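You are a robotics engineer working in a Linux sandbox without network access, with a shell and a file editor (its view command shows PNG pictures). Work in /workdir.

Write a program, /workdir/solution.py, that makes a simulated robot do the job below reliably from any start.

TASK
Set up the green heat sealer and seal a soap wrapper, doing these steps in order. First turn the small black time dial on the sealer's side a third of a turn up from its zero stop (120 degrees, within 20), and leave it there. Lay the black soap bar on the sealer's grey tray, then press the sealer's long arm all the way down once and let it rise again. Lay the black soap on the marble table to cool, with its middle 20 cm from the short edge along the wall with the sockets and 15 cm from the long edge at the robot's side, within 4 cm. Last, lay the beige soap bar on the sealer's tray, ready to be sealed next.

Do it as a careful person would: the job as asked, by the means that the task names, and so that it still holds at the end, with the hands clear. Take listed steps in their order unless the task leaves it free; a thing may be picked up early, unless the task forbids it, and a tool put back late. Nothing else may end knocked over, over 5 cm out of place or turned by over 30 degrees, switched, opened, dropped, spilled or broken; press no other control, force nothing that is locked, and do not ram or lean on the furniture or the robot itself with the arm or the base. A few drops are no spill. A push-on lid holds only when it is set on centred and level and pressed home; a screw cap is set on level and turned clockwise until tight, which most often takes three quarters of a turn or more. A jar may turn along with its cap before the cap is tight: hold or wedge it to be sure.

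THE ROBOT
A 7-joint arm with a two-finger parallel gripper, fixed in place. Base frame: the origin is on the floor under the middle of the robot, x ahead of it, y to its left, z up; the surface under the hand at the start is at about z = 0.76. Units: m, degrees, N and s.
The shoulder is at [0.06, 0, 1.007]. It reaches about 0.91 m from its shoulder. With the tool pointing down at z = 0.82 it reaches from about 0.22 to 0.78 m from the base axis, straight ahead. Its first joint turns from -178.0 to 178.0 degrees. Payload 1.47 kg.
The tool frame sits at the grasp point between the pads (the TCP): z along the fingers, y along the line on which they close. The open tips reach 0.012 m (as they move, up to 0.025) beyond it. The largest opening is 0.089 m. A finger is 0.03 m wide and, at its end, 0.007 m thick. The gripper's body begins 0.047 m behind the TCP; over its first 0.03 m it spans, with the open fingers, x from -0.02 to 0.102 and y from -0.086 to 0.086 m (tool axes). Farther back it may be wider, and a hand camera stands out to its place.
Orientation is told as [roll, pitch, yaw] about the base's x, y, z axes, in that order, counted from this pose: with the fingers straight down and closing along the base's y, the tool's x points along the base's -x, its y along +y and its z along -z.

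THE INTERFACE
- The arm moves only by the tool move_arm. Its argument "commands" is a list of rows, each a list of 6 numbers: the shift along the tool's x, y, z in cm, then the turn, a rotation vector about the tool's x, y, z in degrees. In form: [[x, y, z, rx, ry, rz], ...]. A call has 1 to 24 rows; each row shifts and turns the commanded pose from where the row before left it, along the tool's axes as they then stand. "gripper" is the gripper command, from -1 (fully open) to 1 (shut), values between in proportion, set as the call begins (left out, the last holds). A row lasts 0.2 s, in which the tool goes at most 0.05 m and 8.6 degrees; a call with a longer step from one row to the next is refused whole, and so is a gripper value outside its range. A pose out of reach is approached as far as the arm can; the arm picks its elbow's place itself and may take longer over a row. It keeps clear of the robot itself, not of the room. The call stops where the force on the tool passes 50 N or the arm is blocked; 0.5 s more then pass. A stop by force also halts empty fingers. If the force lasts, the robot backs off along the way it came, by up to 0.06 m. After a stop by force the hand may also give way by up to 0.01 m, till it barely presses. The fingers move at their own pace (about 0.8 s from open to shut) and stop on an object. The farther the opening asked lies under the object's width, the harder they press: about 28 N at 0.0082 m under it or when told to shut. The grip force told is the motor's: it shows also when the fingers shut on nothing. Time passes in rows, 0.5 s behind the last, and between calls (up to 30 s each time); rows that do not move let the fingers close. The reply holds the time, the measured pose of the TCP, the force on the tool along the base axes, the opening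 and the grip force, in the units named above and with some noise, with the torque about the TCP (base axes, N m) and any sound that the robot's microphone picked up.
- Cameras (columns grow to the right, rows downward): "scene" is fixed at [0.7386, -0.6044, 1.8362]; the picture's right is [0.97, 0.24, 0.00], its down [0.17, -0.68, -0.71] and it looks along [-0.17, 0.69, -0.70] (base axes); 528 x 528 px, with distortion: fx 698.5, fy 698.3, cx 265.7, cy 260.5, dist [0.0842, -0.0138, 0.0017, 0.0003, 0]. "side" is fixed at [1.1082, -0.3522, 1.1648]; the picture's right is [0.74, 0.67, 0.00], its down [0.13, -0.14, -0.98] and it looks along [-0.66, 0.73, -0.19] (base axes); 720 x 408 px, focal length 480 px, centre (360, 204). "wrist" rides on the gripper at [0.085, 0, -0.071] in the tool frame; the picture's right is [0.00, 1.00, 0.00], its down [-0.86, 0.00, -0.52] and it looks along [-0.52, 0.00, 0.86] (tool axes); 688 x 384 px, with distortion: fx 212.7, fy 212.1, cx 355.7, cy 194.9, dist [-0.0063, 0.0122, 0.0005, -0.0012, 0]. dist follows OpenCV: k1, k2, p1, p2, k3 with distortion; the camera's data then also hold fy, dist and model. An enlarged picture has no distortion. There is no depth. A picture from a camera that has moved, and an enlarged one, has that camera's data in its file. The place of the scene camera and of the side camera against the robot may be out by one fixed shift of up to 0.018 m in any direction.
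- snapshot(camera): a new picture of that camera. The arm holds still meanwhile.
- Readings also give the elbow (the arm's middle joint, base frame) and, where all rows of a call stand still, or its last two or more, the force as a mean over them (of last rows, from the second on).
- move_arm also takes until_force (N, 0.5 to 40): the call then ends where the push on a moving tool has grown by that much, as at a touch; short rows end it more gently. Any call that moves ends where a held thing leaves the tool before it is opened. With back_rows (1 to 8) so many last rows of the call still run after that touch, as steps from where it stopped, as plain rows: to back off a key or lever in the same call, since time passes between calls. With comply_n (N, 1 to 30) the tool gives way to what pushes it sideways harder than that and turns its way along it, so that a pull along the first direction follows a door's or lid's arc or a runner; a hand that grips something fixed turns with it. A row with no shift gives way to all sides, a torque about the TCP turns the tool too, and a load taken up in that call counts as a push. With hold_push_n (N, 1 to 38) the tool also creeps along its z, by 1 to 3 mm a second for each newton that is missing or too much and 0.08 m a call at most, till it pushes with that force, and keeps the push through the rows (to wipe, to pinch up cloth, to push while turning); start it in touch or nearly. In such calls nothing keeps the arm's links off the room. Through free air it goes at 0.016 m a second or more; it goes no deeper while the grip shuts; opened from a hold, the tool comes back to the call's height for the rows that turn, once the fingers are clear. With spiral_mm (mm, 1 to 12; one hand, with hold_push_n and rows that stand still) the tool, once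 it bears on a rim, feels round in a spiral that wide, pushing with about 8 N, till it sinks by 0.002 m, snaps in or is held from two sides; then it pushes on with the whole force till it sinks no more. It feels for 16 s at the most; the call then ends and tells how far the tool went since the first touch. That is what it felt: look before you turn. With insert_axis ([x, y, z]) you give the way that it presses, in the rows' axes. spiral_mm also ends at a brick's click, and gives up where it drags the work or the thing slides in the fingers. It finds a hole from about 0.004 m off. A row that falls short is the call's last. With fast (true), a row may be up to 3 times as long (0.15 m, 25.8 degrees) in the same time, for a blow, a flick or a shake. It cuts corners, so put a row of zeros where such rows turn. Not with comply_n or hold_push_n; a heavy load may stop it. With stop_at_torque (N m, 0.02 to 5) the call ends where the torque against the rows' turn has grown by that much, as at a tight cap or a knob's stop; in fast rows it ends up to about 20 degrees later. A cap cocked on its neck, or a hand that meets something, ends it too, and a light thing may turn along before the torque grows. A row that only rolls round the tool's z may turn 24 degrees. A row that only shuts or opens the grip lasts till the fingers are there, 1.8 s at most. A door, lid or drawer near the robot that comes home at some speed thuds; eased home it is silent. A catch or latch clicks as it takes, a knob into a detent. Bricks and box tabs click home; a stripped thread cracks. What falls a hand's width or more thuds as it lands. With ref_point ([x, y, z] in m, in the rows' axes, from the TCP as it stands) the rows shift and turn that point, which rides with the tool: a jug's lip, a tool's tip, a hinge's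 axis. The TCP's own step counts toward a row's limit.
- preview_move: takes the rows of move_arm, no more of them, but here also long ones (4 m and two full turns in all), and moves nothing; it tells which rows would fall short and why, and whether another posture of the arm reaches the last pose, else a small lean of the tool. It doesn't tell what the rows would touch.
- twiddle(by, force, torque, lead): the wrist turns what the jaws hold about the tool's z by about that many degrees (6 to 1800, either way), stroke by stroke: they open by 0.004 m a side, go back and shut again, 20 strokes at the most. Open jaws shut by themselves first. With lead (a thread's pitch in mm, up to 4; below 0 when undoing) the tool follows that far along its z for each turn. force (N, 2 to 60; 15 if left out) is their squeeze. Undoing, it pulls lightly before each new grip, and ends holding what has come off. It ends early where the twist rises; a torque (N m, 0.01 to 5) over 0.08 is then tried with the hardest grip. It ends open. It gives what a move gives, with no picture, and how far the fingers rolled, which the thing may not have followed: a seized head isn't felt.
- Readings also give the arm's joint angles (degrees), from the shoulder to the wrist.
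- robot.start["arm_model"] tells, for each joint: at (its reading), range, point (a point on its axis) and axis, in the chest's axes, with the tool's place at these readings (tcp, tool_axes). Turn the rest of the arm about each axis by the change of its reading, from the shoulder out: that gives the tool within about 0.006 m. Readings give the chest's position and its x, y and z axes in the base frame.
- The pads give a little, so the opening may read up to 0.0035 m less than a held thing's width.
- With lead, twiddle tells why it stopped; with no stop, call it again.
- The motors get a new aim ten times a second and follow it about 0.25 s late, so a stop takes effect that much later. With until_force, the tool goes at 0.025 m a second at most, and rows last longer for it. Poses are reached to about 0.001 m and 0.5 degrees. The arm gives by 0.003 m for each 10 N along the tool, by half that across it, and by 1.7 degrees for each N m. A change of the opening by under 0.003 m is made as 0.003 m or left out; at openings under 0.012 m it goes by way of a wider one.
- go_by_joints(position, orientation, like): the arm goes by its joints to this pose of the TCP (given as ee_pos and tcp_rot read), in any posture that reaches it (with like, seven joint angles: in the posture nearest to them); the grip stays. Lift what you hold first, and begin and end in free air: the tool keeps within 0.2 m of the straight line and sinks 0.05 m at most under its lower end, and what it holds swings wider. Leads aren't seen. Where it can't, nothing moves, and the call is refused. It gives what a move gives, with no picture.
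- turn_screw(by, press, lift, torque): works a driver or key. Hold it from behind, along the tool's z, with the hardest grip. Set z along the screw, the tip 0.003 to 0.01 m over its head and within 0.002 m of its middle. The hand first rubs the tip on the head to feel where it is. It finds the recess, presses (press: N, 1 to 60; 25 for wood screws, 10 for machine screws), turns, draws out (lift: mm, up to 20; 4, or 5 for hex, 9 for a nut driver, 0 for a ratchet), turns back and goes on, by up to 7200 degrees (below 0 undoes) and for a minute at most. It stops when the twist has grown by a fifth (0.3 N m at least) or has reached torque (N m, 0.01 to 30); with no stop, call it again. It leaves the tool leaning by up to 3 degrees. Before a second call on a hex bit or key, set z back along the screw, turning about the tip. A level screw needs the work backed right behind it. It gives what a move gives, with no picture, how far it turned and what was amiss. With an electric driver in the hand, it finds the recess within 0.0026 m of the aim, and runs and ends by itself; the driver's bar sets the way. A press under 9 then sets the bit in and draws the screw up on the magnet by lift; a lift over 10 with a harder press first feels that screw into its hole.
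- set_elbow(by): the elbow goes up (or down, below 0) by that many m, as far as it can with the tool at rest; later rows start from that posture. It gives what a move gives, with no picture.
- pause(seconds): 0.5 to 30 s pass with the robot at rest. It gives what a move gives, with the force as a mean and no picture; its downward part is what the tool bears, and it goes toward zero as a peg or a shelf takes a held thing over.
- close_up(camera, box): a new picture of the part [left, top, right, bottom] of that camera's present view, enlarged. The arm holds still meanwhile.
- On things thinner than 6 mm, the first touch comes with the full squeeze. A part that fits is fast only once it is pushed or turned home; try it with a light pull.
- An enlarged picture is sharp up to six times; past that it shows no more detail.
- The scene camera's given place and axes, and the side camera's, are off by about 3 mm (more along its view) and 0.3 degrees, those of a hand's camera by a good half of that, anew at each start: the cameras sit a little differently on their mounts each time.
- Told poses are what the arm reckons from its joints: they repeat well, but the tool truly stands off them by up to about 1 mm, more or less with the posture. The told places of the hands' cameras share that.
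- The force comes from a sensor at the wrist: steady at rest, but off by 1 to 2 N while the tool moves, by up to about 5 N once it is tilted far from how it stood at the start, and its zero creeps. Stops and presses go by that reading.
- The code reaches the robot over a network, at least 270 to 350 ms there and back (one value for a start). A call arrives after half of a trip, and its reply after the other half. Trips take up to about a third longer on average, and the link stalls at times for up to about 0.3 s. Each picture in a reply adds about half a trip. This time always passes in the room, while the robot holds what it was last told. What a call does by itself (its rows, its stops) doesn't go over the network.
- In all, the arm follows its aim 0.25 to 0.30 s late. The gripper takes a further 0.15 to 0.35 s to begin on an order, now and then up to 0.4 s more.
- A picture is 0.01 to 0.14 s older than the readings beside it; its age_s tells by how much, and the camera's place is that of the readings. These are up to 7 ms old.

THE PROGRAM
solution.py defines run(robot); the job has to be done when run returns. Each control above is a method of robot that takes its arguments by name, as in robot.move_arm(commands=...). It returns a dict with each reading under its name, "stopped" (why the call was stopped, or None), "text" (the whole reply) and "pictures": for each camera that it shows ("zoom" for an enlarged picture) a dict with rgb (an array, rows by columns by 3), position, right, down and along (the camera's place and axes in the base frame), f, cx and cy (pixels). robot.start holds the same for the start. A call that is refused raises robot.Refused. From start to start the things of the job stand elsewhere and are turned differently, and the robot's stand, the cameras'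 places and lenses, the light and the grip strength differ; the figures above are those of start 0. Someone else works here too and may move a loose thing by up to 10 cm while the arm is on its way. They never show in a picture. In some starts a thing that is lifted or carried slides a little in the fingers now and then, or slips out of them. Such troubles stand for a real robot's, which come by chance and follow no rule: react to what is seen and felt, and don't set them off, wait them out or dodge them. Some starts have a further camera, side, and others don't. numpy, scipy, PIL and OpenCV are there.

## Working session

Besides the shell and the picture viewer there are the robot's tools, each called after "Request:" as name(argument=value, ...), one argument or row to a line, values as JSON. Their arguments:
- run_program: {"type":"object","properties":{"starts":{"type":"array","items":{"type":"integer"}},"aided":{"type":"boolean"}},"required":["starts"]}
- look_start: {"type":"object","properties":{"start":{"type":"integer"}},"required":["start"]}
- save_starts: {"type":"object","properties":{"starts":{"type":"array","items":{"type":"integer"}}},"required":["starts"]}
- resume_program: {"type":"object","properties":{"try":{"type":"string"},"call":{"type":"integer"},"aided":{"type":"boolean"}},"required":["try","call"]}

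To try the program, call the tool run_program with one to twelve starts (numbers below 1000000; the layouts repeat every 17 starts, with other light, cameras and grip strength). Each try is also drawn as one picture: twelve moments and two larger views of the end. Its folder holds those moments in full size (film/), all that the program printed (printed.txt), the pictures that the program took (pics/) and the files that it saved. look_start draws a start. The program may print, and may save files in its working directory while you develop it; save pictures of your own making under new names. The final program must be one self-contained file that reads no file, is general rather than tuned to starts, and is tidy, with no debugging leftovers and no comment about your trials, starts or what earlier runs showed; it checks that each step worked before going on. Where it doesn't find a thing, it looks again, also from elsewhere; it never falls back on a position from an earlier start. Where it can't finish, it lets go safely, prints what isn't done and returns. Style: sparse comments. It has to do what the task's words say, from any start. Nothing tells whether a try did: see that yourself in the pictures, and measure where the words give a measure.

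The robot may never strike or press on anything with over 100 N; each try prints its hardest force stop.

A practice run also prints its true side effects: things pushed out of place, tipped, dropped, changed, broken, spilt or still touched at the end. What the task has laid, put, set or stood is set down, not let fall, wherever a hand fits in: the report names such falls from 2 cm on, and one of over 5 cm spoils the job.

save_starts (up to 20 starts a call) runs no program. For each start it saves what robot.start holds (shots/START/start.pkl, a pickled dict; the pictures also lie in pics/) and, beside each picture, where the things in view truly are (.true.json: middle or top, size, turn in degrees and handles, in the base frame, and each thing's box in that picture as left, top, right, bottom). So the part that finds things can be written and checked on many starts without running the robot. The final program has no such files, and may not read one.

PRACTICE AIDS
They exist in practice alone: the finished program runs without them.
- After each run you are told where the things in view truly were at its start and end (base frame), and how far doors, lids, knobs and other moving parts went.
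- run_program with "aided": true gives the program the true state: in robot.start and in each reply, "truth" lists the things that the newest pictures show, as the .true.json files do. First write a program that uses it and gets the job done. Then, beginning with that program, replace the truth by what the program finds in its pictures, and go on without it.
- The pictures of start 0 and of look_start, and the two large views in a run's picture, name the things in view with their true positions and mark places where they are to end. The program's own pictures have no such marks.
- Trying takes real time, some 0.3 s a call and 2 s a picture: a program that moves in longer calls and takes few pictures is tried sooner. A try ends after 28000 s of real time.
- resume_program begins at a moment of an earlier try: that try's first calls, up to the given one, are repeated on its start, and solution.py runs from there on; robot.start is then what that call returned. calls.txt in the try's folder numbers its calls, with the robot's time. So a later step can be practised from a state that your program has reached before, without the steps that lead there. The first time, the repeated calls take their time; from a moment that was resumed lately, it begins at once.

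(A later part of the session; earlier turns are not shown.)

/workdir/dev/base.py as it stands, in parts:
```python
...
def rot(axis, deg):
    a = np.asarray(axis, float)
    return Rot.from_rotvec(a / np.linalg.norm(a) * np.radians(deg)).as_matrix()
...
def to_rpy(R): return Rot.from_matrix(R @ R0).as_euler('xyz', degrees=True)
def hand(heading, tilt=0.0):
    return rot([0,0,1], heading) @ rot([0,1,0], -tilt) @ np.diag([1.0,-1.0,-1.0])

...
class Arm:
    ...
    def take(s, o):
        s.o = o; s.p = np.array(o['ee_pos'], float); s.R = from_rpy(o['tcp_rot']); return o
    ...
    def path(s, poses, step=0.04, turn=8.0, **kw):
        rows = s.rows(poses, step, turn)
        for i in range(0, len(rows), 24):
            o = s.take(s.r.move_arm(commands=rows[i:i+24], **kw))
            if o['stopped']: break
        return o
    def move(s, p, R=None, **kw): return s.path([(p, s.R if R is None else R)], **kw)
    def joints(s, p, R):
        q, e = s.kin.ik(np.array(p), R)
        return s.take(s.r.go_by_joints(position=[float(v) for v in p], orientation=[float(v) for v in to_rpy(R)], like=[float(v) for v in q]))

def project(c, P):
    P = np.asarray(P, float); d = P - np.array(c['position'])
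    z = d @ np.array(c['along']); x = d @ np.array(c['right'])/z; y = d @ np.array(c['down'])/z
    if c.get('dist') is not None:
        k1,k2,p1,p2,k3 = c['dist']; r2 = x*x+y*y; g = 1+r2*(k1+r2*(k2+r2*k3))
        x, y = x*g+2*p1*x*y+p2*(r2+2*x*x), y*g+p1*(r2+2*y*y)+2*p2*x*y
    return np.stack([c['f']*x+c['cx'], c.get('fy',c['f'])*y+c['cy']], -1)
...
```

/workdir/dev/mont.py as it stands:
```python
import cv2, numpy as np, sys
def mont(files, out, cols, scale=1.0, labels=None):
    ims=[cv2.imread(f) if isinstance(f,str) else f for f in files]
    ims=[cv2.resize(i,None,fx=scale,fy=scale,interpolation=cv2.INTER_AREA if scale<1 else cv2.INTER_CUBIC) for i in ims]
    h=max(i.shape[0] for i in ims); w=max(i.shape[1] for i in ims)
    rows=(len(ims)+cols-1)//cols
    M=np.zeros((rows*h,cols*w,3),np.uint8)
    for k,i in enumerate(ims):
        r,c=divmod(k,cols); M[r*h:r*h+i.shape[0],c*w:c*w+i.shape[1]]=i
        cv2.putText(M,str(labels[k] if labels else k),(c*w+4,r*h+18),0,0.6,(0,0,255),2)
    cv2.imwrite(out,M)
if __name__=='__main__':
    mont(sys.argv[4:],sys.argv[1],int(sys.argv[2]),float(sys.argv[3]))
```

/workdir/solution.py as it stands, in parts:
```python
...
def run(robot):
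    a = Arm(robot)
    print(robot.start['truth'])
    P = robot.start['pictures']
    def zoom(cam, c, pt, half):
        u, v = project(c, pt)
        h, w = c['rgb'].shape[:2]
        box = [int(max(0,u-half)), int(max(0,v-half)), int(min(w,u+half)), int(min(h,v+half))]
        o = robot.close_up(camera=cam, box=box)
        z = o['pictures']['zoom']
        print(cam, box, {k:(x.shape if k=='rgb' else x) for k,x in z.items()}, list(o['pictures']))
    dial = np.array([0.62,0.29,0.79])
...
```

View /workdir/dev/m1.png

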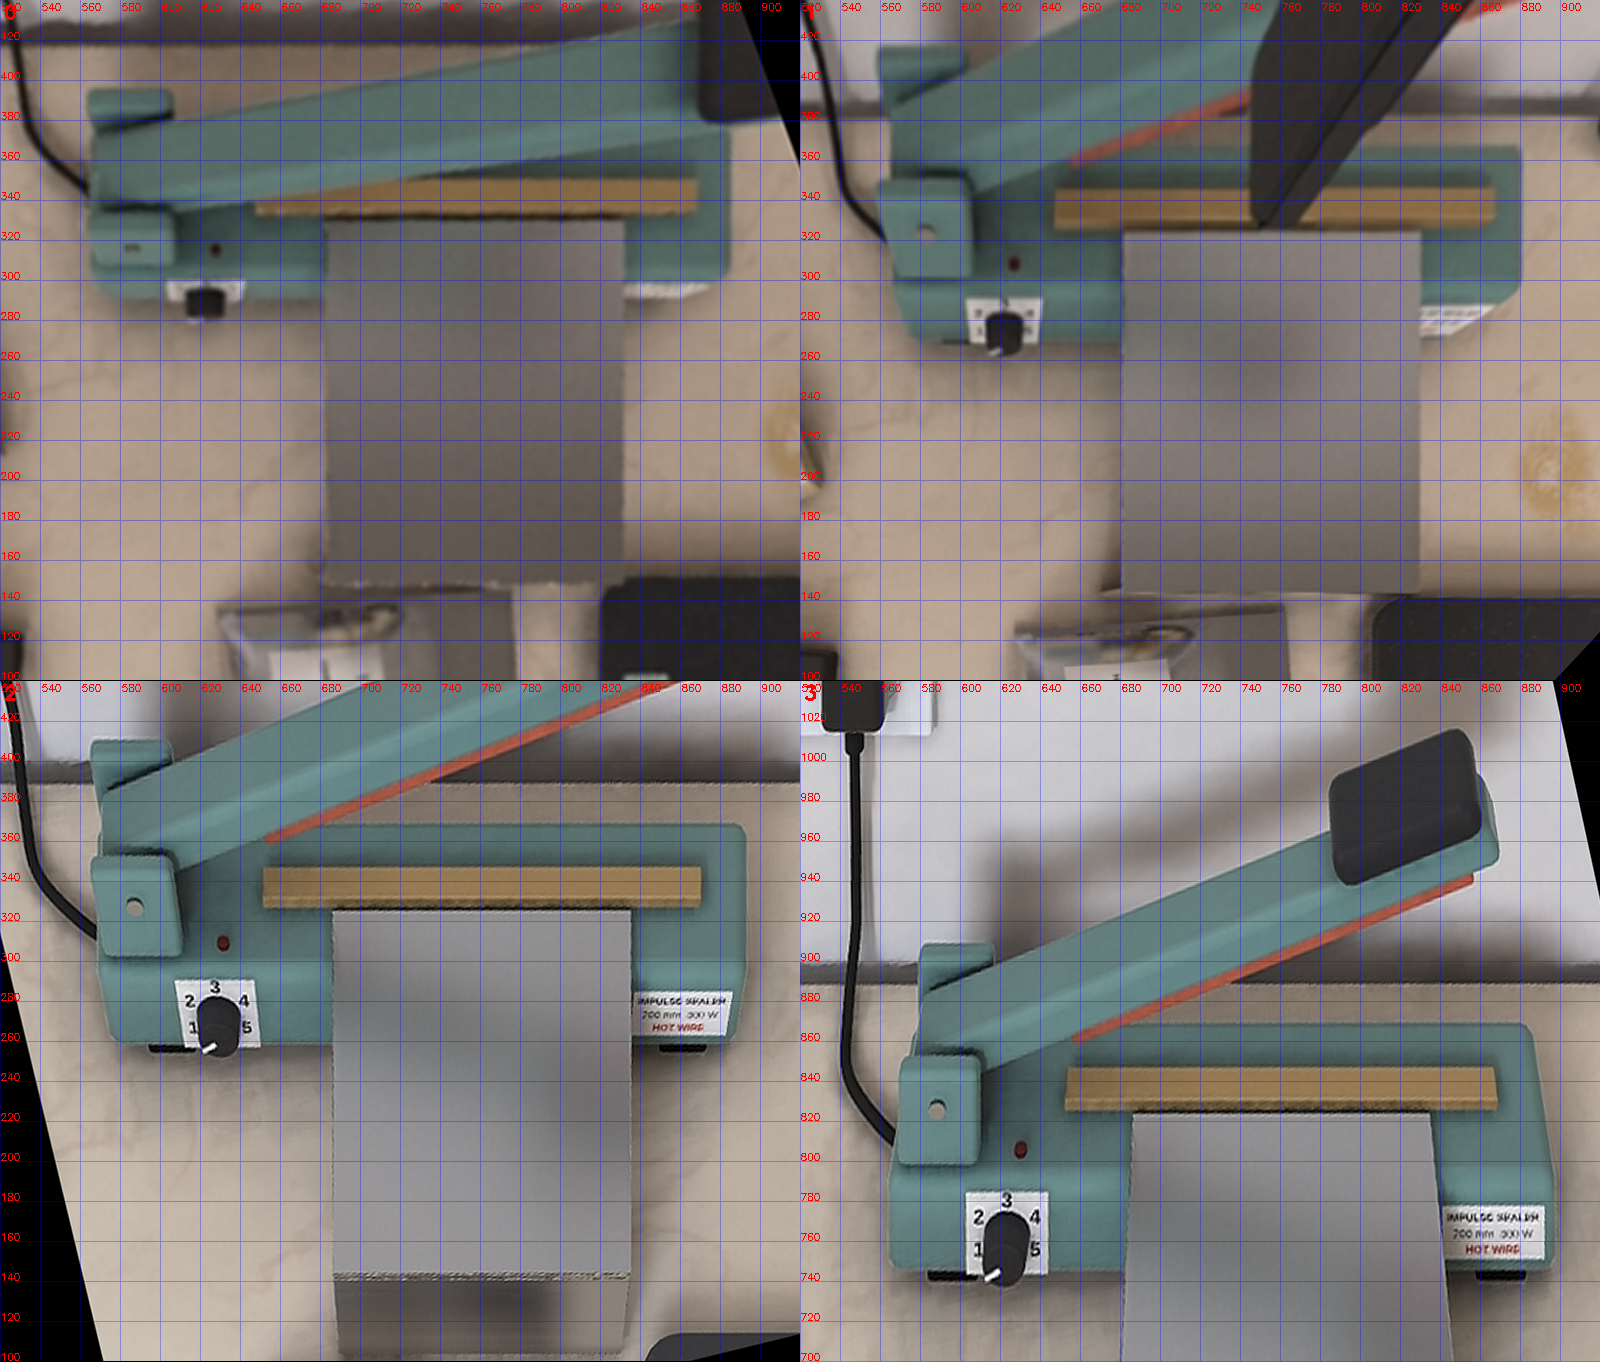

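View /workdir/dev/m2.png

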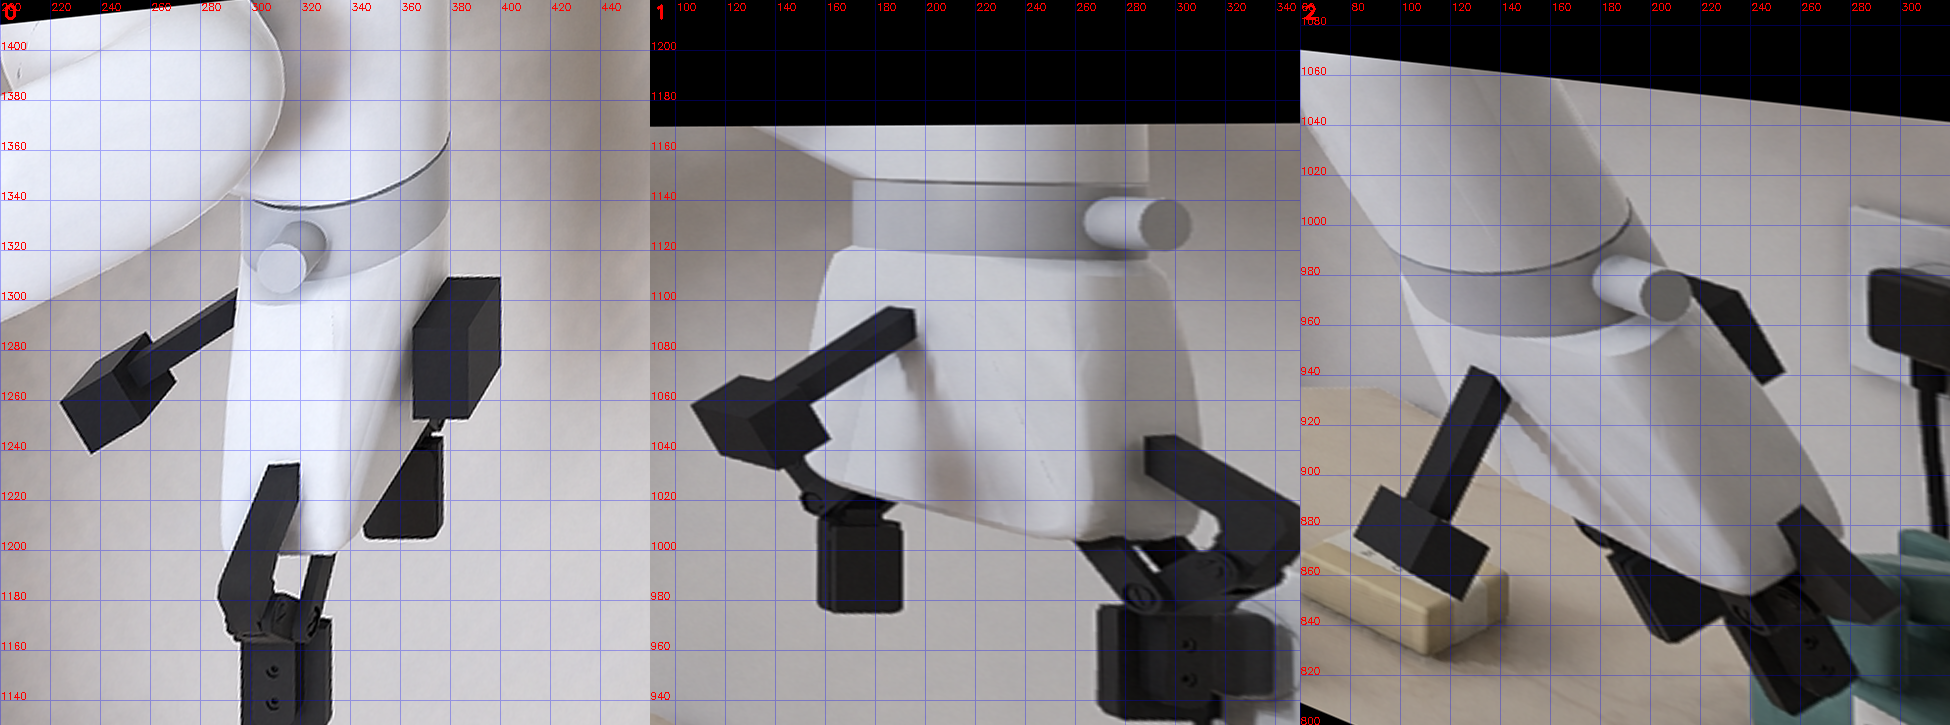

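```bash
cd /workdir; cat > dev/e2.py <<'E'
def tip(w): return np.sqrt(0.055**2-(w/2-0.009)**2)-0.0299
def gcmd(w): return float(np.clip(1-2*w/0.089,-1,1))
def run(robot):
    a = Arm(robot)
    T = {t['name']:t for t in robot.start['truth']}
    soaps = [t for t in robot.start['truth'] if t['name']=='soap bar']
    D = np.array(T['sealer time dial']['pivot'])
    def rep(tag,o):
        print(tag, o['t'], o['ee_pos'], o['tcp_rot'], 'F',o['ft_force'], 'M',o['moment'], 'w',o['grip_width'], o['grip_force'], 'q',o['joint angles'], o['stopped'], [k for k in o if k not in KEYS], [ (t['name'],t['now']) for t in o.get('truth',[]) if 'now' in t][:2])
    KEYS=set(robot.start)|{'mean force',"joints allow a turn about the tool's z of"}
    def zoom(pt, half):
        c = robot.snapshot(camera='wrist')['pictures']['wrist']
        u, v = project(c, pt); h, w = c['rgb'].shape[:2]
        o = robot.close_up(camera='wrist', box=[int(max(0,u-half)), int(max(0,v-half)), int(min(w,u+half)), int(min(h,v+half))])
        rep('zoom',o)
    def grip(w):
        o=a.take(robot.move_arm(commands=[[0]*6], gripper=gcmd(w))); rep('grip %.3f'%w,o); return o
    rep('j',a.joints([0.5,0.08,1.15], hand(0,30)))
    robot.snapshot(camera='wrist')
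    beta=25
    def dp(th, back=0.0):
        R = rot([0,1,0],th)@hand(-90,-beta)
        p = D + rot([0,1,0],th)@np.array([0,-0.0035,-0.002]) - R@np.array([-0.015,0,0.025+back])
        return p,R
    p,R=dp(0,0.12)
    rep('pre',a.move(p,R,gripper=gcmd(0.036)))
    zoom(D,45)
    rep('pre',a.move(*dp(0,0.04)))
    zoom(D,60)
    rep('pre',a.move(*dp(-30,0.04)))
    rep('in',a.move(*dp(-30,0.0),step=0.004,until_force=6))
    rep('in2',a.move(*dp(-30,0.0)))
    print('want',dp(-30)[0],to_rpy(dp(-30)[1]))
    for k in range(3):
        grip(0.018)
        o=a.path([dp(t) for t in np.linspace(-30,10,11)[1:]]); rep('turn',o); print(o['text'])
        print('want',dp(10)[0],to_rpy(dp(10)[1]))
        robot.close_up(camera='side', box=[330,250,470,370])
        grip(0.034)
        zoom(D,70)
        if k<2: rep('back',a.path([dp(t) for t in np.linspace(10,-30,7)[1:]]))
    rep('out',a.move(*dp(10,0.06)))
    rep('out',a.move(*dp(0,0.10)))
    zoom(D,45)
    # soap
    s=soaps[0]; c=np.array(s['centre']); h=(s['yaw']+90)%180-90
    def sp(c,h,up,tilt=20):
        R=hand(h,tilt); return c+[0,0,-0.012+0.004+up+0.015*np.sin(np.radians(tilt))]-R@[0,0,0.022]+0.004*np.array([np.cos(np.radians(h)),np.sin(np.radians(h)),0]),R
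    rep('up',a.move(a.p+[0,-0.05,0.08],gripper=-1))
    rep('above',a.move(*sp(c,h,0.10)))
    robot.snapshot(camera='wrist')
    rep('down',a.move(*sp(c,h,0.03)))
    rep('down',a.move(*sp(c,h,0.0),step=0.005,until_force=6))
    robot.snapshot(camera='wrist')
    grip(0.0)
    rep('lift',a.move(*sp(c,h,0.085)))
    robot.snapshot(camera='wrist')
    t=D+[0.135,-0.06,0.028+0.012]
    rep('carry',a.move(*sp(t+[0,-0.02,0],35,0.027),step=0.025))
    rep('carry',a.move(*sp(t,35,0.01),step=0.01))
    robot.snapshot(camera='wrist')
    o=a.move(*sp(t,35,-0.006),step=0.001,until_force=3); rep('set',o); print(o['text'])
    robot.snapshot(camera='side')
    grip(0.072)
    rep('lift',a.move(*sp(t+[0,-0.0,0],35,0.04)))
    rep('lift',a.move(*sp(t+[-0.03,-0.04,0],35,0.2)))
    robot.snapshot(camera='wrist')
    piv=D+[-0.035,0.04,0.055]
    def ap(ang,up=0.0,r=0.25):
        R=hand(15,40); return piv+rot([0,-1,0],ang)@np.array([r,0,0.031+up])-R@[-0.015,0,0.025],R
    rep('pre',a.move(*ap(22,0.04),gripper=1))
    robot.snapshot(camera='wrist')
    o=a.move(*ap(22,-0.01),step=0.002,until_force=2); rep('touch',o); print('want',ap(22)[0])
    for ang in [18,14,10,6,3,2,1,0.5,0,-0.5]:
        o=a.move(*ap(ang),step=0.005); rep('press %.1f'%ang,o); print('want',ap(ang)[0])
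        rep('still',a.take(robot.move_arm(commands=[[0]*6]*2)))
        if ang<=3: rep('pic',robot.close_up(camera='side', box=[380,200,620,400]))
        if np.linalg.norm(o['ft_force'])>35: break
    robot.snapshot(camera='wrist')
    rep('rise',a.path([ap(t) for t in np.arange(2,23,2)]+[ap(22,0.04)]))
    rep('pic',robot.snapshot(camera='scene'))
E
cat dev/base.py dev/e2.py > solution.py
```

```text
(no output)
```

Request:
run_program(
  starts=[0],
  aided=true,
)

```text
start 0: the program crashed; ended at 9 s after 5 calls; force stops 0; side effects: none; picture: runs/003_start0/film.png
truly, at the start (base frame, m): sealer time dial middle [0.62, 0.292, 0.79], turned to 0.0 degrees (shut 0.0, open 240.0); soap bar middle [0.475, 0.087, 0.772], turned 175.0 degrees; sealer tray top [0.755, 0.271, 0.818], turned 0.0 degrees; sealer arm middle [0.743, 0.34, 0.912], turned to 22.0 degrees (shut 22.0, open 0.0); marble table top [0.8, -0.515, 0.76], turned -90.0 degrees; soap bar middle [0.466, 0.238, 0.772], turned 113.0 degrees; heat sealer plug middle [0.515, 0.458, 0.93], turned 0.0 degrees
truly, at the end (base frame, m): sealer time dial middle [0.62, 0.292, 0.79], turned to 0.0 degrees (shut 0.0, open 240.0); soap bar middle [0.475, 0.087, 0.772], turned 175.0 degrees; sealer tray top [0.755, 0.271, 0.818], turned 0.0 degrees; sealer arm middle [0.743, 0.34, 0.912], turned to 22.0 degrees (shut 22.0, open 0.0); soap bar middle [0.466, 0.238, 0.772], turned 113.0 degrees; heat sealer middle [0.725, 0.262, 0.81], turned 0.0 degrees; zip pouch middle [0.715, 0.075, 0.776], turned -86.0 degrees; heat sealer cord middle [0.523, 0.422, 0.804]; heat sealer plug middle [0.515, 0.458, 0.93], turned 0.0 degrees; parcel scale tare button middle [0.864,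 0.005, 0.779], slid to -0.0 (shut 0.0, open 0.002); zip pouch middle [0.6, -0.08, 0.776], turned -8.0 degrees; parcel scale middle [0.95, 0.06, 0.769], turned -90.0 degrees; label printer plug middle [0.99, 0.458, 0.93], turned 0.0 degrees
truly, parts that move: sealer time dial turns from 0 (shut) to 240 (open) degrees: 0 at the start, 0 to 0 on the way, 0 at the end; sealer arm turns from 22 (shut) to 0 (open) degrees: 22 at the start, 22 to 22 on the way, 22 at the end; parcel scale tare button slides from 0 (shut) to 2 (open) mm: -0 at the start, -0 to -0 on the way, -0 at the end
j 3.9 [0.5004, 0.0796, 1.1499] [0.1, 30.0, -180.0] F [0.5, 0.2, -0.2] M [-0.03, 0.03, -0.03] w 0.0888 0.1 q [11.7, -27.6, 1.1, 124.4, -7.4, 54.0, 15.6] None [] [('sealer time dial', 0.0), ('sealer arm', 22.0)]
pre 8.1 [0.6199, 0.222, 0.913] [0.3, -24.9, 90.1] F [-0.3, 0.0, -0.1] M [0.0, -0.05, -0.01] w 0.0364 0.0 q [7.9, 24.3, 7.2, 97.8, 26.3, 54.9, 89.5] None [] [('sealer time dial', 0.0), ('sealer arm', 22.0)]
Traceback (most recent call last):
  File "solution.py", line 110, in run
    zoom(D,45)
    ~~~~^^^^^^
  File "solution.py", line 98, in zoom
    rep('zoom',o)
    ~~~^^^^^^^^^^
  File "solution.py", line 92, in rep
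    print(tag, o['t'], o['ee_pos'], o['tcp_rot'], 'F',o['ft_force'], 'M',o['moment'], 'w',o['grip_width'], o['grip_force'], 'q',o['joint angles'], o['stopped'], [k for k in o if k not in KEYS], [ (t['name'],t['now']) for t in o.get('truth',[]) if 'now' in t][:2])
               ~^^^^^
KeyError: 't'
```

```bash
cd /workdir; python3 - <<'E'
s=open('dev/e2.py').read()
s=s.replace("    def rep(tag,o):\n","    def rep(tag,o):\n        if 't' not in o: return print(tag, list(o), [ (t['name'],t['now']) for t in o.get('truth',[]) if 'now' in t][:2])\n")
open('dev/e2.py','w').write(s)
E
cat dev/base.py dev/e2.py > solution.py
```

```text
(no output)
```

Request:
run_program(
  starts=[0],
  aided=true,
)

```text
start 0: the program ran to its end; ended at 127 s after 86 calls; force stops 0; side effects: none; picture: runs/004_start0/film.png
truly, at the start (base frame, m): sealer time dial middle [0.62, 0.292, 0.79], turned to 0.0 degrees (shut 0.0, open 240.0); soap bar middle [0.475, 0.087, 0.772], turned 175.0 degrees; sealer tray top [0.755, 0.271, 0.818], turned 0.0 degrees; sealer arm middle [0.743, 0.34, 0.912], turned to 22.0 degrees (shut 22.0, open 0.0); marble table top [0.8, -0.515, 0.76], turned -90.0 degrees; soap bar middle [0.466, 0.238, 0.772], turned 113.0 degrees; heat sealer plug middle [0.515, 0.458, 0.93], turned 0.0 degrees
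truly, at the end (base frame, m): sealer time dial middle [0.62, 0.292, 0.79], turned to 122.2 degrees (shut 0.0, open 240.0); soap bar middle [0.479, 0.086, 0.772], turned 175.0 degrees; sealer tray top [0.755, 0.271, 0.818], turned 0.0 degrees; sealer arm middle [0.743, 0.34, 0.912], turned to 22.0 degrees (shut 22.0, open 0.0); soap bar middle [0.466, 0.238, 0.772], turned 113.0 degrees; heat sealer middle [0.725, 0.262, 0.81], turned 0.0 degrees; label printer plug middle [0.99, 0.458, 0.93], turned 0.0 degrees; heat sealer plug middle [0.515, 0.458, 0.93], turned 0.0 degrees; label printer cord middle [1.015, 0.427, 0.8]; heat sealer cord middle [0.523, 0.422, 0.804]; printer power key middle [1.11, 0.23, 0.862], slid to -0.0 (shut 0.0, open 0.002); zip pouch middle [0.715, 0.075, 0.776], turned -86.0 degrees; printer lid middle [1.16, 0.327, 0.865], turned to -0.0 degrees (shut 0.0, open 100.0); parcel scale middle [0.95, 0.06, 0.769], turned -90.0 degrees; parcel scale tare button middle [0.864, 0.005, 0.779], slid to -0.0 (shut 0.0, open 0.002); label printer middle [1.16, 0.267, 0.81], turned 0.0 degrees
truly, parts that move: sealer time dial turns from 0 (shut) to 240 (open) degrees: 0 at the start, 0 to 122.2 on the way, 122.2 at the end; sealer arm turns from 22 (shut) to 0 (open) degrees: 22 at the start, -0 to 22 on the way, 22 at the end; parcel scale tare button slides from 0 (shut) to 2 (open) mm: -0 at the start, -0 to -0 on the way, -0 at the end; printer lid turns from 0 (shut) to 100 (open) degrees: -0 at the start, -0 to -0 on the way, -0 at the end; printer power key slides from 0 (shut) to 2 (open) mm: -0 at the start, -0 to -0 on the way, -0 at the end
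9.8, -165.0] F [1.6, -0.4, 5.9] M [0.01, -0.04, 0.01] w 0.0 22.6 q [24.8, 60.0, -0.7, 51.7, -10.6, 29.3, 16.9] None [] [('sealer time dial', 122.2), ('sealer arm', 1.3)]
pic ['stopped', 'text', '2.04 times; it has an f, cx and cy of its own', 'truth', 'pictures'] [('sealer time dial', 122.2), ('sealer arm', 1.3)]
press 0.5 114.6 [0.8309, 0.3387, 0.907] [0.4, 39.8, -164.6] F [1.6, -1.3, 6.0] M [-0.02, 0.01, 0.01] w 0.0 22.3 q [25.2, 60.5, -1.3, 51.3, -11.0, 29.4, 17.4] None ['heard'] [('sealer time dial', 122.2), ('sealer arm', 0.6)]
want [0.83029696 0.33881486 0.90697338]
still 115.9 [0.8309, 0.3387, 0.907] [0.4, 39.8, -164.6] F [1.4, -1.3, 5.9] M [-0.02, -0.02, 0.01] w 0.0 22.5 q [25.2, 60.5, -1.3, 51.3, -11.0, 29.4, 17.4] None [] [('sealer time dial', 122.2), ('sealer arm', 0.6)]
pic ['stopped', 'text', '2.04 times; it has an f, cx and cy of its own', 'truth', 'pictures'] [('sealer time dial', 122.2), ('sealer arm', 0.6)]
press 0.0 117.3 [0.8308, 0.3386, 0.9057] [0.0, 40.4, -165.0] F [2.3, -1.0, 6.4] M [-0.03, -0.04, -0.01] w 0.0 21.9 q [25.3, 60.0, -1.5, 52.8, -11.1, 27.7, 17.9] None [] [('sealer time dial', 122.2), ('sealer arm', 0.3)]
want [0.830577   0.33881486 0.90479293]
still 118.6 [0.8309, 0.3386, 0.9054] [0.0, 40.4, -165.0] F [2.4, -1.0, 6.5] M [-0.03, -0.05, -0.02] w 0.0 22.2 q [25.3, 60.1, -1.5, 52.8, -11.1, 27.6, 17.9] None [] [('sealer time dial', 122.2), ('sealer arm', 0.3)]
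pic ['stopped', 'text', '2.04 times; it has an f, cx and cy of its own', 'truth', 'pictures'] [('sealer time dial', 122.2), ('sealer arm', 0.3)]
press -0.5 120.1 [0.8309, 0.3386, 0.9043] [0.1, 40.2, -165.1] F [1.0, -2.0, 8.1] M [-0.04, 0.0, 0.01] w 0.0 22.2 q [25.4, 60.5, -1.6, 52.1, -11.0, 28.2, 18.1] None [] [('sealer time dial', 122.2), ('sealer arm', -0.0)]
want [0.83083801 0.33881486 0.90261011]
still 121.3 [0.8309, 0.3386, 0.9043] [0.1, 40.2, -165.1] F [1.3, -1.8, 7.9] M [-0.03, -0.02, 0.01] w 0.0 22.1 q [25.4, 60.4, -1.7, 52.1, -11.0, 28.2, 18.1] None [] [('sealer time dial', 122.2), ('sealer arm', -0.0)]
pic ['stopped', 'text', '2.04 times; it has an f, cx and cy of its own', 'truth', 'pictures'] [('sealer time dial', 122.2), ('sealer arm', -0.0)]
rise 126.6 [0.7848, 0.3413, 1.0267] [-0.6, 39.2, -165.5] F [0.2, -0.2, 0.1] M [0.02, 0.03, 0.02] w 0.0 22.5 q [27.0, 42.7, -0.9, 62.5, -10.7, 36.6, 18.2] None [] [('sealer time dial', 122.2), ('sealer arm', 22.0)]
pic ['stopped', 'text', 'taken', 'truth', 'pictures'] [('sealer time dial', 122.2), ('sealer arm', 22.0)]
```

```bash
cd /workdir; grep -v '^still\|^pic\|^chest\|^elbow\|^joint' runs/004_start0/printed.txt | sed "s/('sealer time dial', /d/; s/('sealer arm', /a/" | cut -c1-330; ls runs/004_start0/pics | grep png | tr '\n' ' '
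```

```text
j 3.9 [0.5004, 0.0803, 1.1496] [0.1, 30.0, 179.9] F [0.0, 0.3, -0.3] M [-0.02, -0.01, -0.01] w 0.0888 0.1 q [11.7, -27.5, 1.1, 124.4, -7.4, 54.0, 15.7] None [] [d0.0), a22.0)]
pre 8.1 [0.6191, 0.2217, 0.9131] [0.2, -25.0, 90.1] F [-0.2, 0.0, 0.0] M [0.0, -0.04, -0.01] w 0.0364 0.0 q [7.9, 24.1, 7.2, 98.1, 26.5, 54.7, 89.3] None [] [d0.0), a22.0)]
zoom ['stopped', 'text', '4.23 times; it has an f, cx and cy of its own', 'truth', 'pictures'] [d0.0), a22.0)]
pre 10.3 [0.62, 0.2559, 0.8409] [-0.2, -25.0, 90.2] F [-0.2, -0.1, -0.6] M [0.03, -0.03, 0.0] w 0.0364 0.0 q [10.9, 31.6, 8.5, 99.4, 28.0, 44.8, 88.3] None [] [d0.0), a22.0)]
zoom ['stopped', 'text', '3.17 times; it has an f, cx and cy of its own', 'truth', 'pictures'] [d0.0), a22.0)]
pre 13.0 [0.5947, 0.2552, 0.8346] [-32.4, -21.6, 102.8] F [0.0, -0.3, -0.3] M [0.05, -0.01, 0.03] w 0.0364 0.1 q [-6.5, 27.2, 38.8, 124.1, 57.6, -5.6, 48.0] None [] [d0.0), a22.0)]
in 16.0 [0.6133, 0.2722, 0.8019] [-32.3, -21.6, 102.8] F [0.2, 0.0, -0.3] M [0.01, 0.0, 0.01] w 0.0364 0.0 q [-3.1, 35.7, 37.0, 118.1, 55.4, -9.0, 47.4] None [] [d0.0), a22.0)]
in2 17.1 [0.6129, 0.2726, 0.8028] [-32.8, -21.3, 103.6] F [0.3, 0.0, -0.6] M [0.0, 0.0, 0.01] w 0.0364 0.1 q [-3.8, 35.8, 37.8, 118.3, 55.2, -9.4, 46.6] None [] [d0.0), a22.0)]
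want [0.61284079 0.27233993 0.80240012] [-32.49858487 -21.46902352 103.12426812]
grip 0.018 18.8 [0.6129, 0.273, 0.8028] [-32.8, -21.3, 103.5] F [0.8, 0.1, -0.3] M [0.03, 0.03, 0.02] w 0.0224 13.6 q [-3.6, 35.9, 37.7, 118.3, 55.2, -9.5, 46.7] None [] [d0.0), a22.0)]
turn 21.6 [0.6229, 0.2726, 0.8049] [11.2, -24.5, 85.3] F [2.1, 3.1, 1.9] M [0.07, -0.05, -0.1] w 0.0224 13.3 q [18.1, 42.3, -0.7, 85.7, 32.6, 58.2, 90.9] None [] [d40.5), a22.0)]
t: 21.6
ee_pos: [0.6229, 0.2726, 0.8049]
tcp_rot: [11.2, -24.5, 85.3]
ft_force: [2.1, 3.1, 1.9]
moment: [0.07, -0.05, -0.1]
grip_width: 0.0224
grip_force: 13.3
want [0.62248637 0.27233993 0.80410089] [ 11.00966072 -24.59476659  85.37066173]
grip 0.034 24.3 [0.6229, 0.2727, 0.8049] [11.3, -24.4, 85.3] F [0.0, 0.0, 0.1] M [-0.02, -0.01, 0.0] w 0.034 0.1 q [18.1, 42.3, -0.7, 85.7, 32.5, 58.2, 90.9] None [] [d40.6), a22.0)]
zoom ['stopped', 'text', '2.72 times; it has an f, cx and cy of its own', 'truth', 'pictures'] [d40.6), a22.0)]
back 27.4 [0.6118, 0.2718, 0.8017] [-32.7, -21.4, 103.1] F [0.1, 0.1, -0.2] M [-0.01, -0.01, 0.0] w 0.034 0.0 q [-2.4, 36.1, 37.6, 115.7, 68.6, -9.3, 34.4] None [] [d40.6), a22.0)]
grip 0.018 29.5 [0.6129, 0.2721, 0.8024] [-33.0, -21.4, 103.2] F [2.4, 0.8, 1.4] M [-0.01, -0.09, -0.04] w 0.022 13.7 q [-3.2, 36.5, 38.6, 115.6, 68.5, -9.8, 33.9] None [] [d39.9), a22.0)]
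turn 32.4 [0.6228, 0.2716, 0.8039] [11.2, -24.5, 85.1] F [6.5, 0.4, -0.8] M [-0.02, -0.13, -0.07] w 0.022 13.1 q [20.0, 42.3, -3.3, 86.0, 34.6, 58.5, 89.8] None [] [d83.2), a22.0)]
t: 32.4
ee_pos: [0.6228, 0.2716, 0.8039]
tcp_rot: [11.2, -24.5, 85.1]
ft_force: [6.5, 0.4, -0.8]
moment: [-0.02, -0.13, -0.07]
grip_width: 0.022
grip_force: 13.1
want [0.62248637 0.27233993 0.80410089] [ 11.00966072 -24.59476659  85.37066173]
grip 0.034 35.2 [0.6226, 0.2716, 0.8038] [11.3, -24.5, 85.0] F [0.0, -0.2, 0.1] M [0.01, -0.02, 0.0] w 0.0336 0.1 q [20.0, 42.3, -3.3, 85.8, 34.5, 58.6, 89.9] None [] [d83.4), a22.0)]
zoom ['stopped', 'text', '2.72 times; it has an f, cx and cy of its own', 'truth', 'pictures'] [d83.4), a22.0)]
back 38.3 [0.6114, 0.2725, 0.802] [-32.5, -21.7, 103.4] F [0.4, -0.6, -0.2] M [0.06, 0.01, 0.04] w 0.0336 0.1 q [0.5, 35.0, 34.3, 114.3, 75.3, -6.7, 29.0] None [] [d83.4), a22.0)]
grip 0.018 40.4 [0.6127, 0.2729, 0.8034] [-32.8, -21.7, 103.5] F [2.7, 0.9, 1.8] M [-0.05, -0.03, 0.02] w 0.022 13.6 q [-0.3, 35.3, 35.4, 114.0, 75.6, -7.3, 28.1] None [] [d82.2), a22.0)]
turn 43.2 [0.6229, 0.2726, 0.8049] [11.2, -24.4, 85.4] F [4.2, 1.2, 2.1] M [0.08, -0.06, 0.02] w 0.022 13.5 q [21.1, 42.5, -4.7, 85.5, 35.4, 59.3, 89.4] None [] [d121.9), a22.0)]
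t: 43.2
ee_pos: [0.6229, 0.2726, 0.8049]
tcp_rot: [11.2, -24.4, 85.4]
ft_force: [4.2, 1.2, 2.1]
moment: [0.08, -0.06, 0.02]
grip_width: 0.022
grip_force: 13.5
want [0.62248637 0.27233993 0.80410089] [ 11.00966072 -24.59476659  85.37066173]
grip 0.034 45.6 [0.6228, 0.2725, 0.8046] [11.5, -24.5, 85.2] F [0.1, -0.1, 0.1] M [0.0, 0.0, 0.01] w 0.034 0.1 q [21.0, 42.7, -4.7, 85.2, 35.4, 59.6, 89.5] None [] [d122.2), a22.0)]
zoom ['stopped', 'text', '2.72 times; it has an f, cx and cy of its own', 'truth', 'pictures'] [d122.2), a22.0)]
out 47.9 [0.6306, 0.2467, 0.8565] [11.0, -24.6, 85.4] F [0.1, -0.4, -0.1] M [0.06, 0.0, 0.0] w 0.034 0.1 q [19.0, 38.1, -5.9, 84.1, 33.7, 65.4, 90.1] None [] [d122.2), a22.0)]
out 49.3 [0.6194, 0.2303, 0.8947] [-0.2, -24.7, 90.1] F [0.2, 0.0, -0.1] M [-0.01, 0.02, 0.01] w 0.034 0.0 q [20.8, 25.7, -6.7, 98.5, 33.7, 54.2, 85.1] None [] [d122.2), a22.0)]
zoom ['stopped', 'text', '4.23 times; it has an f, cx and cy of its own', 'truth', 'pictures'] [d122.2), a22.0)]
up 52.2 [0.6203, 0.1803, 0.9748] [-0.2, -24.7, 90.1] F [0.1, 0.1, -0.1] M [-0.01, 0.0, 0.0] w 0.0888 0.0 q [17.1, 19.3, -9.2, 94.4, 30.4, 65.7, 85.9] None [] [d122.2), a22.0)]
above 55.5 [0.4712, 0.0873, 0.8898] [-0.1, 20.2, 175.3] F [0.0, -0.4, -0.1] M [0.04, 0.01, 0.02] w 0.0888 0.1 q [18.5, -13.3, -5.8, 151.6, -18.3, 23.2, 33.0] None [] [d122.2), a22.0)]
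down 57.2 [0.4717, 0.087, 0.8199] [0.1, 19.8, 175.0] F [0.7, -0.1, 0.2] M [0.01, 0.1, 0.01] w 0.0888 0.1 q [13.8, -0.8, -4.1, 153.0, -30.5, 9.9, 44.0] None [] [d122.2), a22.0)]
down 59.5 [0.4708, 0.0875, 0.7895] [0.0, 19.8, 175.1] F [0.0, -0.1, 0.1] M [0.02, -0.01, 0.0] w 0.0888 0.0 q [14.3, 5.7, -7.4, 151.6, -45.2, 4.7, 56.6] None [] [d122.2), a22.0)]
grip 0.000 62.2 [0.4707, 0.0875, 0.7895] [0.1, 19.8, 175.1] F [0.0, 0.1, -0.2] M [0.0, -0.03, 0.0] w 0.0548 27.5 q [14.4, 5.7, -7.3, 151.6, -45.2, 4.8, 56.7] None [] [d122.2), a22.0)]
lift 64.1 [0.4717, 0.0872, 0.8755] [-0.1, 20.2, 175.0] F [-0.1, 0.0, -0.1] M [0.0, -0.01, 0.0] w 0.0412 1.7 q [15.4, -11.0, -3.1, 152.3, -18.8, 20.2, 34.0] stopped in row 3: the held thing left the tool; the commanded pose is now the measured one ['stopped in row 3'] [d122.2), a22.0)]
carry 65.5 [0.4767, 0.0898, 0.8758] [-0.1, 20.2, 175.7] F [-0.1, 0.1, -0.3] M [-0.02, -0.02, 0.0] w 0.0 22.2 q [15.7, -9.9, -3.2, 151.3, -18.4, 20.1, 33.0] stopped in row 1: the held thing left the tool; the commanded pose is now the measured one ['stopped in row 1'] [d122.2), a22.0)]
carry 73.6 [0.7525, 0.2375, 0.8575] [0.1, 20.0, -145.0] F [0.3, -0.3, -0.2] M [0.04, 0.03, 0.0] w 0.0 22.3 q [11.2, 45.9, 9.3, 75.4, -1.0, 39.9, -17.7] None [] [d122.2), a22.0)]
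set 77.9 [0.7524, 0.2378, 0.8461] [0.1, 20.0, -145.1] F [-0.2, -0.4, 0.9] M [0.02, 0.04, 0.02] w 0.0 22.1 q [11.2, 46.8, 9.3, 75.9, -1.0, 38.6, -17.8] stopped in row 15: the force on the tool changed by as much as was asked; the commanded pose now lies on the row's line, as far along as the tool got ['stopped in row 15'] [d122.2
t: 77.9
ee_pos: [0.7524, 0.2378, 0.8461]
tcp_rot: [0.1, 20.0, -145.1]
ft_force: [-0.2, -0.4, 0.9]
moment: [0.02, 0.04, 0.02]
grip_width: 0.0
grip_force: 22.1
stopped in row 15: the force on the tool changed by as much as was asked; the commanded pose now lies on the row's line, as far along as the tool got
grip 0.072 80.5 [0.7523, 0.2383, 0.8457] [-0.3, 20.1, -145.2] F [0.2, 0.0, -0.3] M [0.01, 0.01, 0.0] w 0.072 0.1 q [11.0, 46.8, 9.6, 75.9, -0.7, 38.5, -18.0] None [] [d122.2), a22.0)]
lift 81.8 [0.7527, 0.2377, 0.8879] [0.2, 19.8, -145.1] F [0.1, 0.0, -0.5] M [0.01, -0.02, 0.0] w 0.072 0.1 q [11.2, 43.9, 9.4, 73.6, -1.0, 43.9, -17.4] None [] [d122.2), a22.0)]
lift 84.4 [0.7231, 0.1981, 1.047] [-0.2, 20.1, -144.8] F [0.1, -0.1, -0.2] M [0.02, 0.0, 0.0] w 0.072 0.0 q [7.0, 29.7, 10.9, 70.4, 1.7, 61.3, -20.3] None [] [d122.2), a22.0)]
pre 86.6 [0.7854, 0.3377, 1.0335] [0.0, 39.7, -165.2] F [0.2, -0.5, 0.2] M [0.05, 0.03, 0.05] w 0.0 22.9 q [26.9, 42.2, -1.0, 62.5, -11.2, 36.8, 18.2] None [] [d122.2), a22.0)]
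touch 92.7 [0.8005, 0.3405, 0.9956] [0.0, 40.2, -165.0] F [-0.7, -0.1, 1.0] M [-0.01, -0.01, -0.01] w 0.0 23.0 q [26.6, 47.0, -1.3, 60.8, -11.4, 33.1, 18.4] stopped in row 24: the force on the tool changed by as much as was asked; the commanded pose now lies on the row's line, as far along as the tool got ['stopped in row 24'] [
want [0.80076016 0.33881486 0.99618727]
press 18.0 94.3 [0.8082, 0.3391, 0.9821] [-0.1, 40.3, -165.1] F [-1.4, 1.2, 2.7] M [0.07, 0.01, 0.03] w 0.0 23.1 q [26.0, 49.4, -1.0, 59.0, -11.1, 32.3, 17.9] None [] [d122.2), a18.5)]
want [0.80876161 0.33881486 0.98052993]
press 14.0 97.2 [0.8157, 0.3385, 0.9651] [0.4, 39.9, -164.6] F [-0.9, 1.2, 3.2] M [0.03, -0.01, 0.01] w 0.0 22.5 q [25.8, 52.4, -1.2, 56.3, -11.2, 32.4, 17.5] None [] [d122.2), a14.2)]
want [0.81565136 0.33881486 0.96435257]
press 10.0 100.2 [0.8215, 0.3382, 0.9483] [-0.1, 40.1, -165.0] F [-0.5, 0.3, 3.9] M [0.02, 0.01, 0.01] w 0.0 22.5 q [25.4, 54.7, -1.0, 55.1, -10.9, 30.9, 17.5] None [] [d122.2), a10.2)]
want [0.82139585 0.33881486 0.94773401]
press 6.0 103.2 [0.8265, 0.3382, 0.9316] [0.0, 39.8, -165.0] F [-1.7, -0.8, 4.3] M [-0.03, 0.06, -0.01] w 0.0 22.2 q [25.2, 57.4, -1.0, 52.8, -10.8, 30.9, 17.3] None [] [d122.2), a6.3)]
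want [0.82596709 0.33881486 0.93075522]
press 3.0 106.0 [0.8287, 0.3385, 0.9192] [0.1, 40.3, -165.0] F [-0.2, -0.2, 5.3] M [-0.02, -0.01, -0.01] w 0.0 22.0 q [25.3, 58.7, -1.4, 53.0, -11.0, 29.1, 17.7] None [] [d122.2), a3.4)]
want [0.82861197 0.33881486 0.91783443]
press 2.0 109.0 [0.8299, 0.3385, 0.9132] [0.2, 40.2, -165.0] F [-0.8, -1.6, 5.4] M [-0.02, 0.0, 0.01] w 0.0 22.2 q [25.4, 59.5, -1.5, 52.5, -11.1, 28.8, 17.9] None [] [d122.2), a2.0)]
want [0.82934283 0.33881486 0.91349892]
press 1.0 111.8 [0.8305, 0.3384, 0.9101] [-0.4, 39.8, -165.0] F [1.8, -0.5, 6.0] M [0.02, -0.04, 0.02] w 0.0 22.6 q [24.8, 60.0, -0.7, 51.7, -10.6, 29.2, 16.9] None [] [d122.2), a1.3)]
want [0.8299979  0.33881486 0.90915131]
press 0.5 114.6 [0.8309, 0.3387, 0.907] [0.4, 39.8, -164.6] F [1.6, -1.3, 6.0] M [-0.02, 0.01, 0.01] w 0.0 22.3 q [25.2, 60.5, -1.3, 51.3, -11.0, 29.4, 17.4] None ['heard'] [d122.2), a0.6)]
want [0.83029696 0.33881486 0.90697338]
press 0.0 117.3 [0.8308, 0.3386, 0.9057] [0.0, 40.4, -165.0] F [2.3, -1.0, 6.4] M [-0.03, -0.04, -0.01] w 0.0 21.9 q [25.3, 60.0, -1.5, 52.8, -11.1, 27.7, 17.9] None [] [d122.2), a0.3)]
want [0.830577   0.33881486 0.90479293]
press -0.5 120.1 [0.8309, 0.3386, 0.9043] [0.1, 40.2, -165.1] F [1.0, -2.0, 8.1] M [-0.04, 0.0, 0.01] w 0.0 22.2 q [25.4, 60.5, -1.6, 52.1, -11.0, 28.2, 18.1] None [] [d122.2), a-0.0)]
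want [0.83083801 0.33881486 0.90261011]
rise 126.6 [0.7848, 0.3413, 1.0267] [-0.6, 39.2, -165.5] F [0.2, -0.2, 0.1] M [0.02, 0.03, 0.02] w 0.0 22.5 q [27.0, 42.7, -0.9, 62.5, -10.7, 36.6, 18.2] None [] [d122.2), a22.0)]
000_scene.png 000_side.png 000_wrist.png 002_wrist.png 005_wrist.png 006_zoom.png 008_wrist.png 009_zoom.png 017_zoom.png 019_wrist.png 020_zoom.png 026_zoom.png 028_wrist.png 029_zoom.png 034_zoom.png 037_wrist.png 038_zoom.png 042_wrist.png 043_zoom.png 047_wrist.png 050_wrist.png 054_wrist.png 059_wrist.png 062_side.png 067_wrist.png 069_wrist.png 084_zoom.png 088_zoom.png 091_zoom.png 094_zoom.png 098_zoom.png 101_zoom.png 102_wrist.png 105_scene.png 
```

View /workdir/runs/004_start0/film.png

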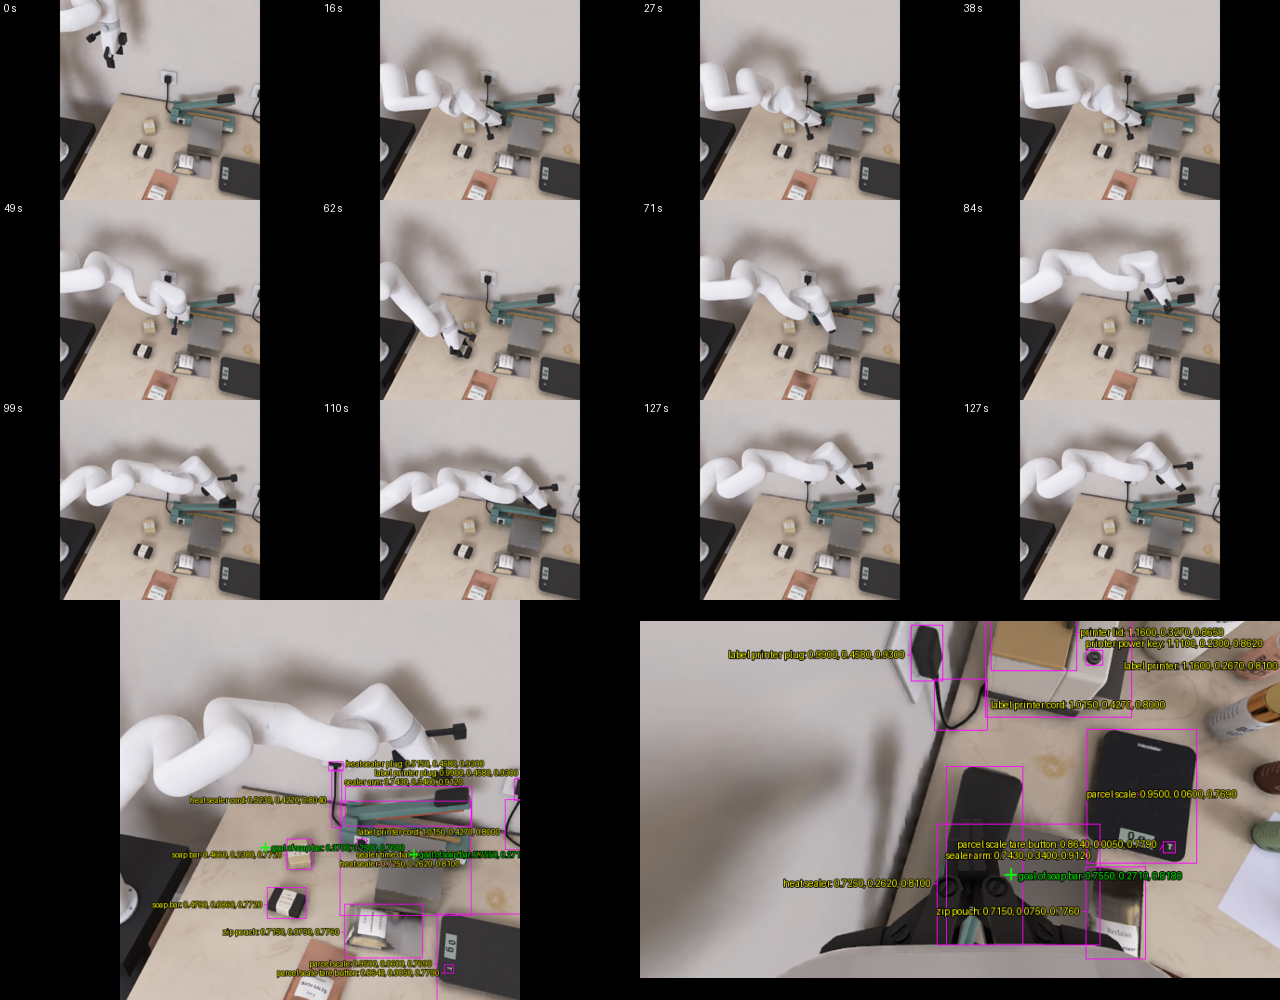

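```bash
cd /workdir; D=runs/004_start0/pics; python3 dev/mont.py dev/m1.png 3 0.95 $D/002_wrist.png $D/005_wrist.png $D/006_zoom.png $D/008_wrist.png $D/009_zoom.png $D/017_zoom.png $D/020_zoom.png $D/038_zoom.png $D/043_zoom.png $D/047_wrist.png $D/050_wrist.png $D/054_wrist.png $D/062_side.png $D/067_wrist.png $D/069_wrist.png $D/101_zoom.png $D/102_wrist.png
```

```text
(no output)
```

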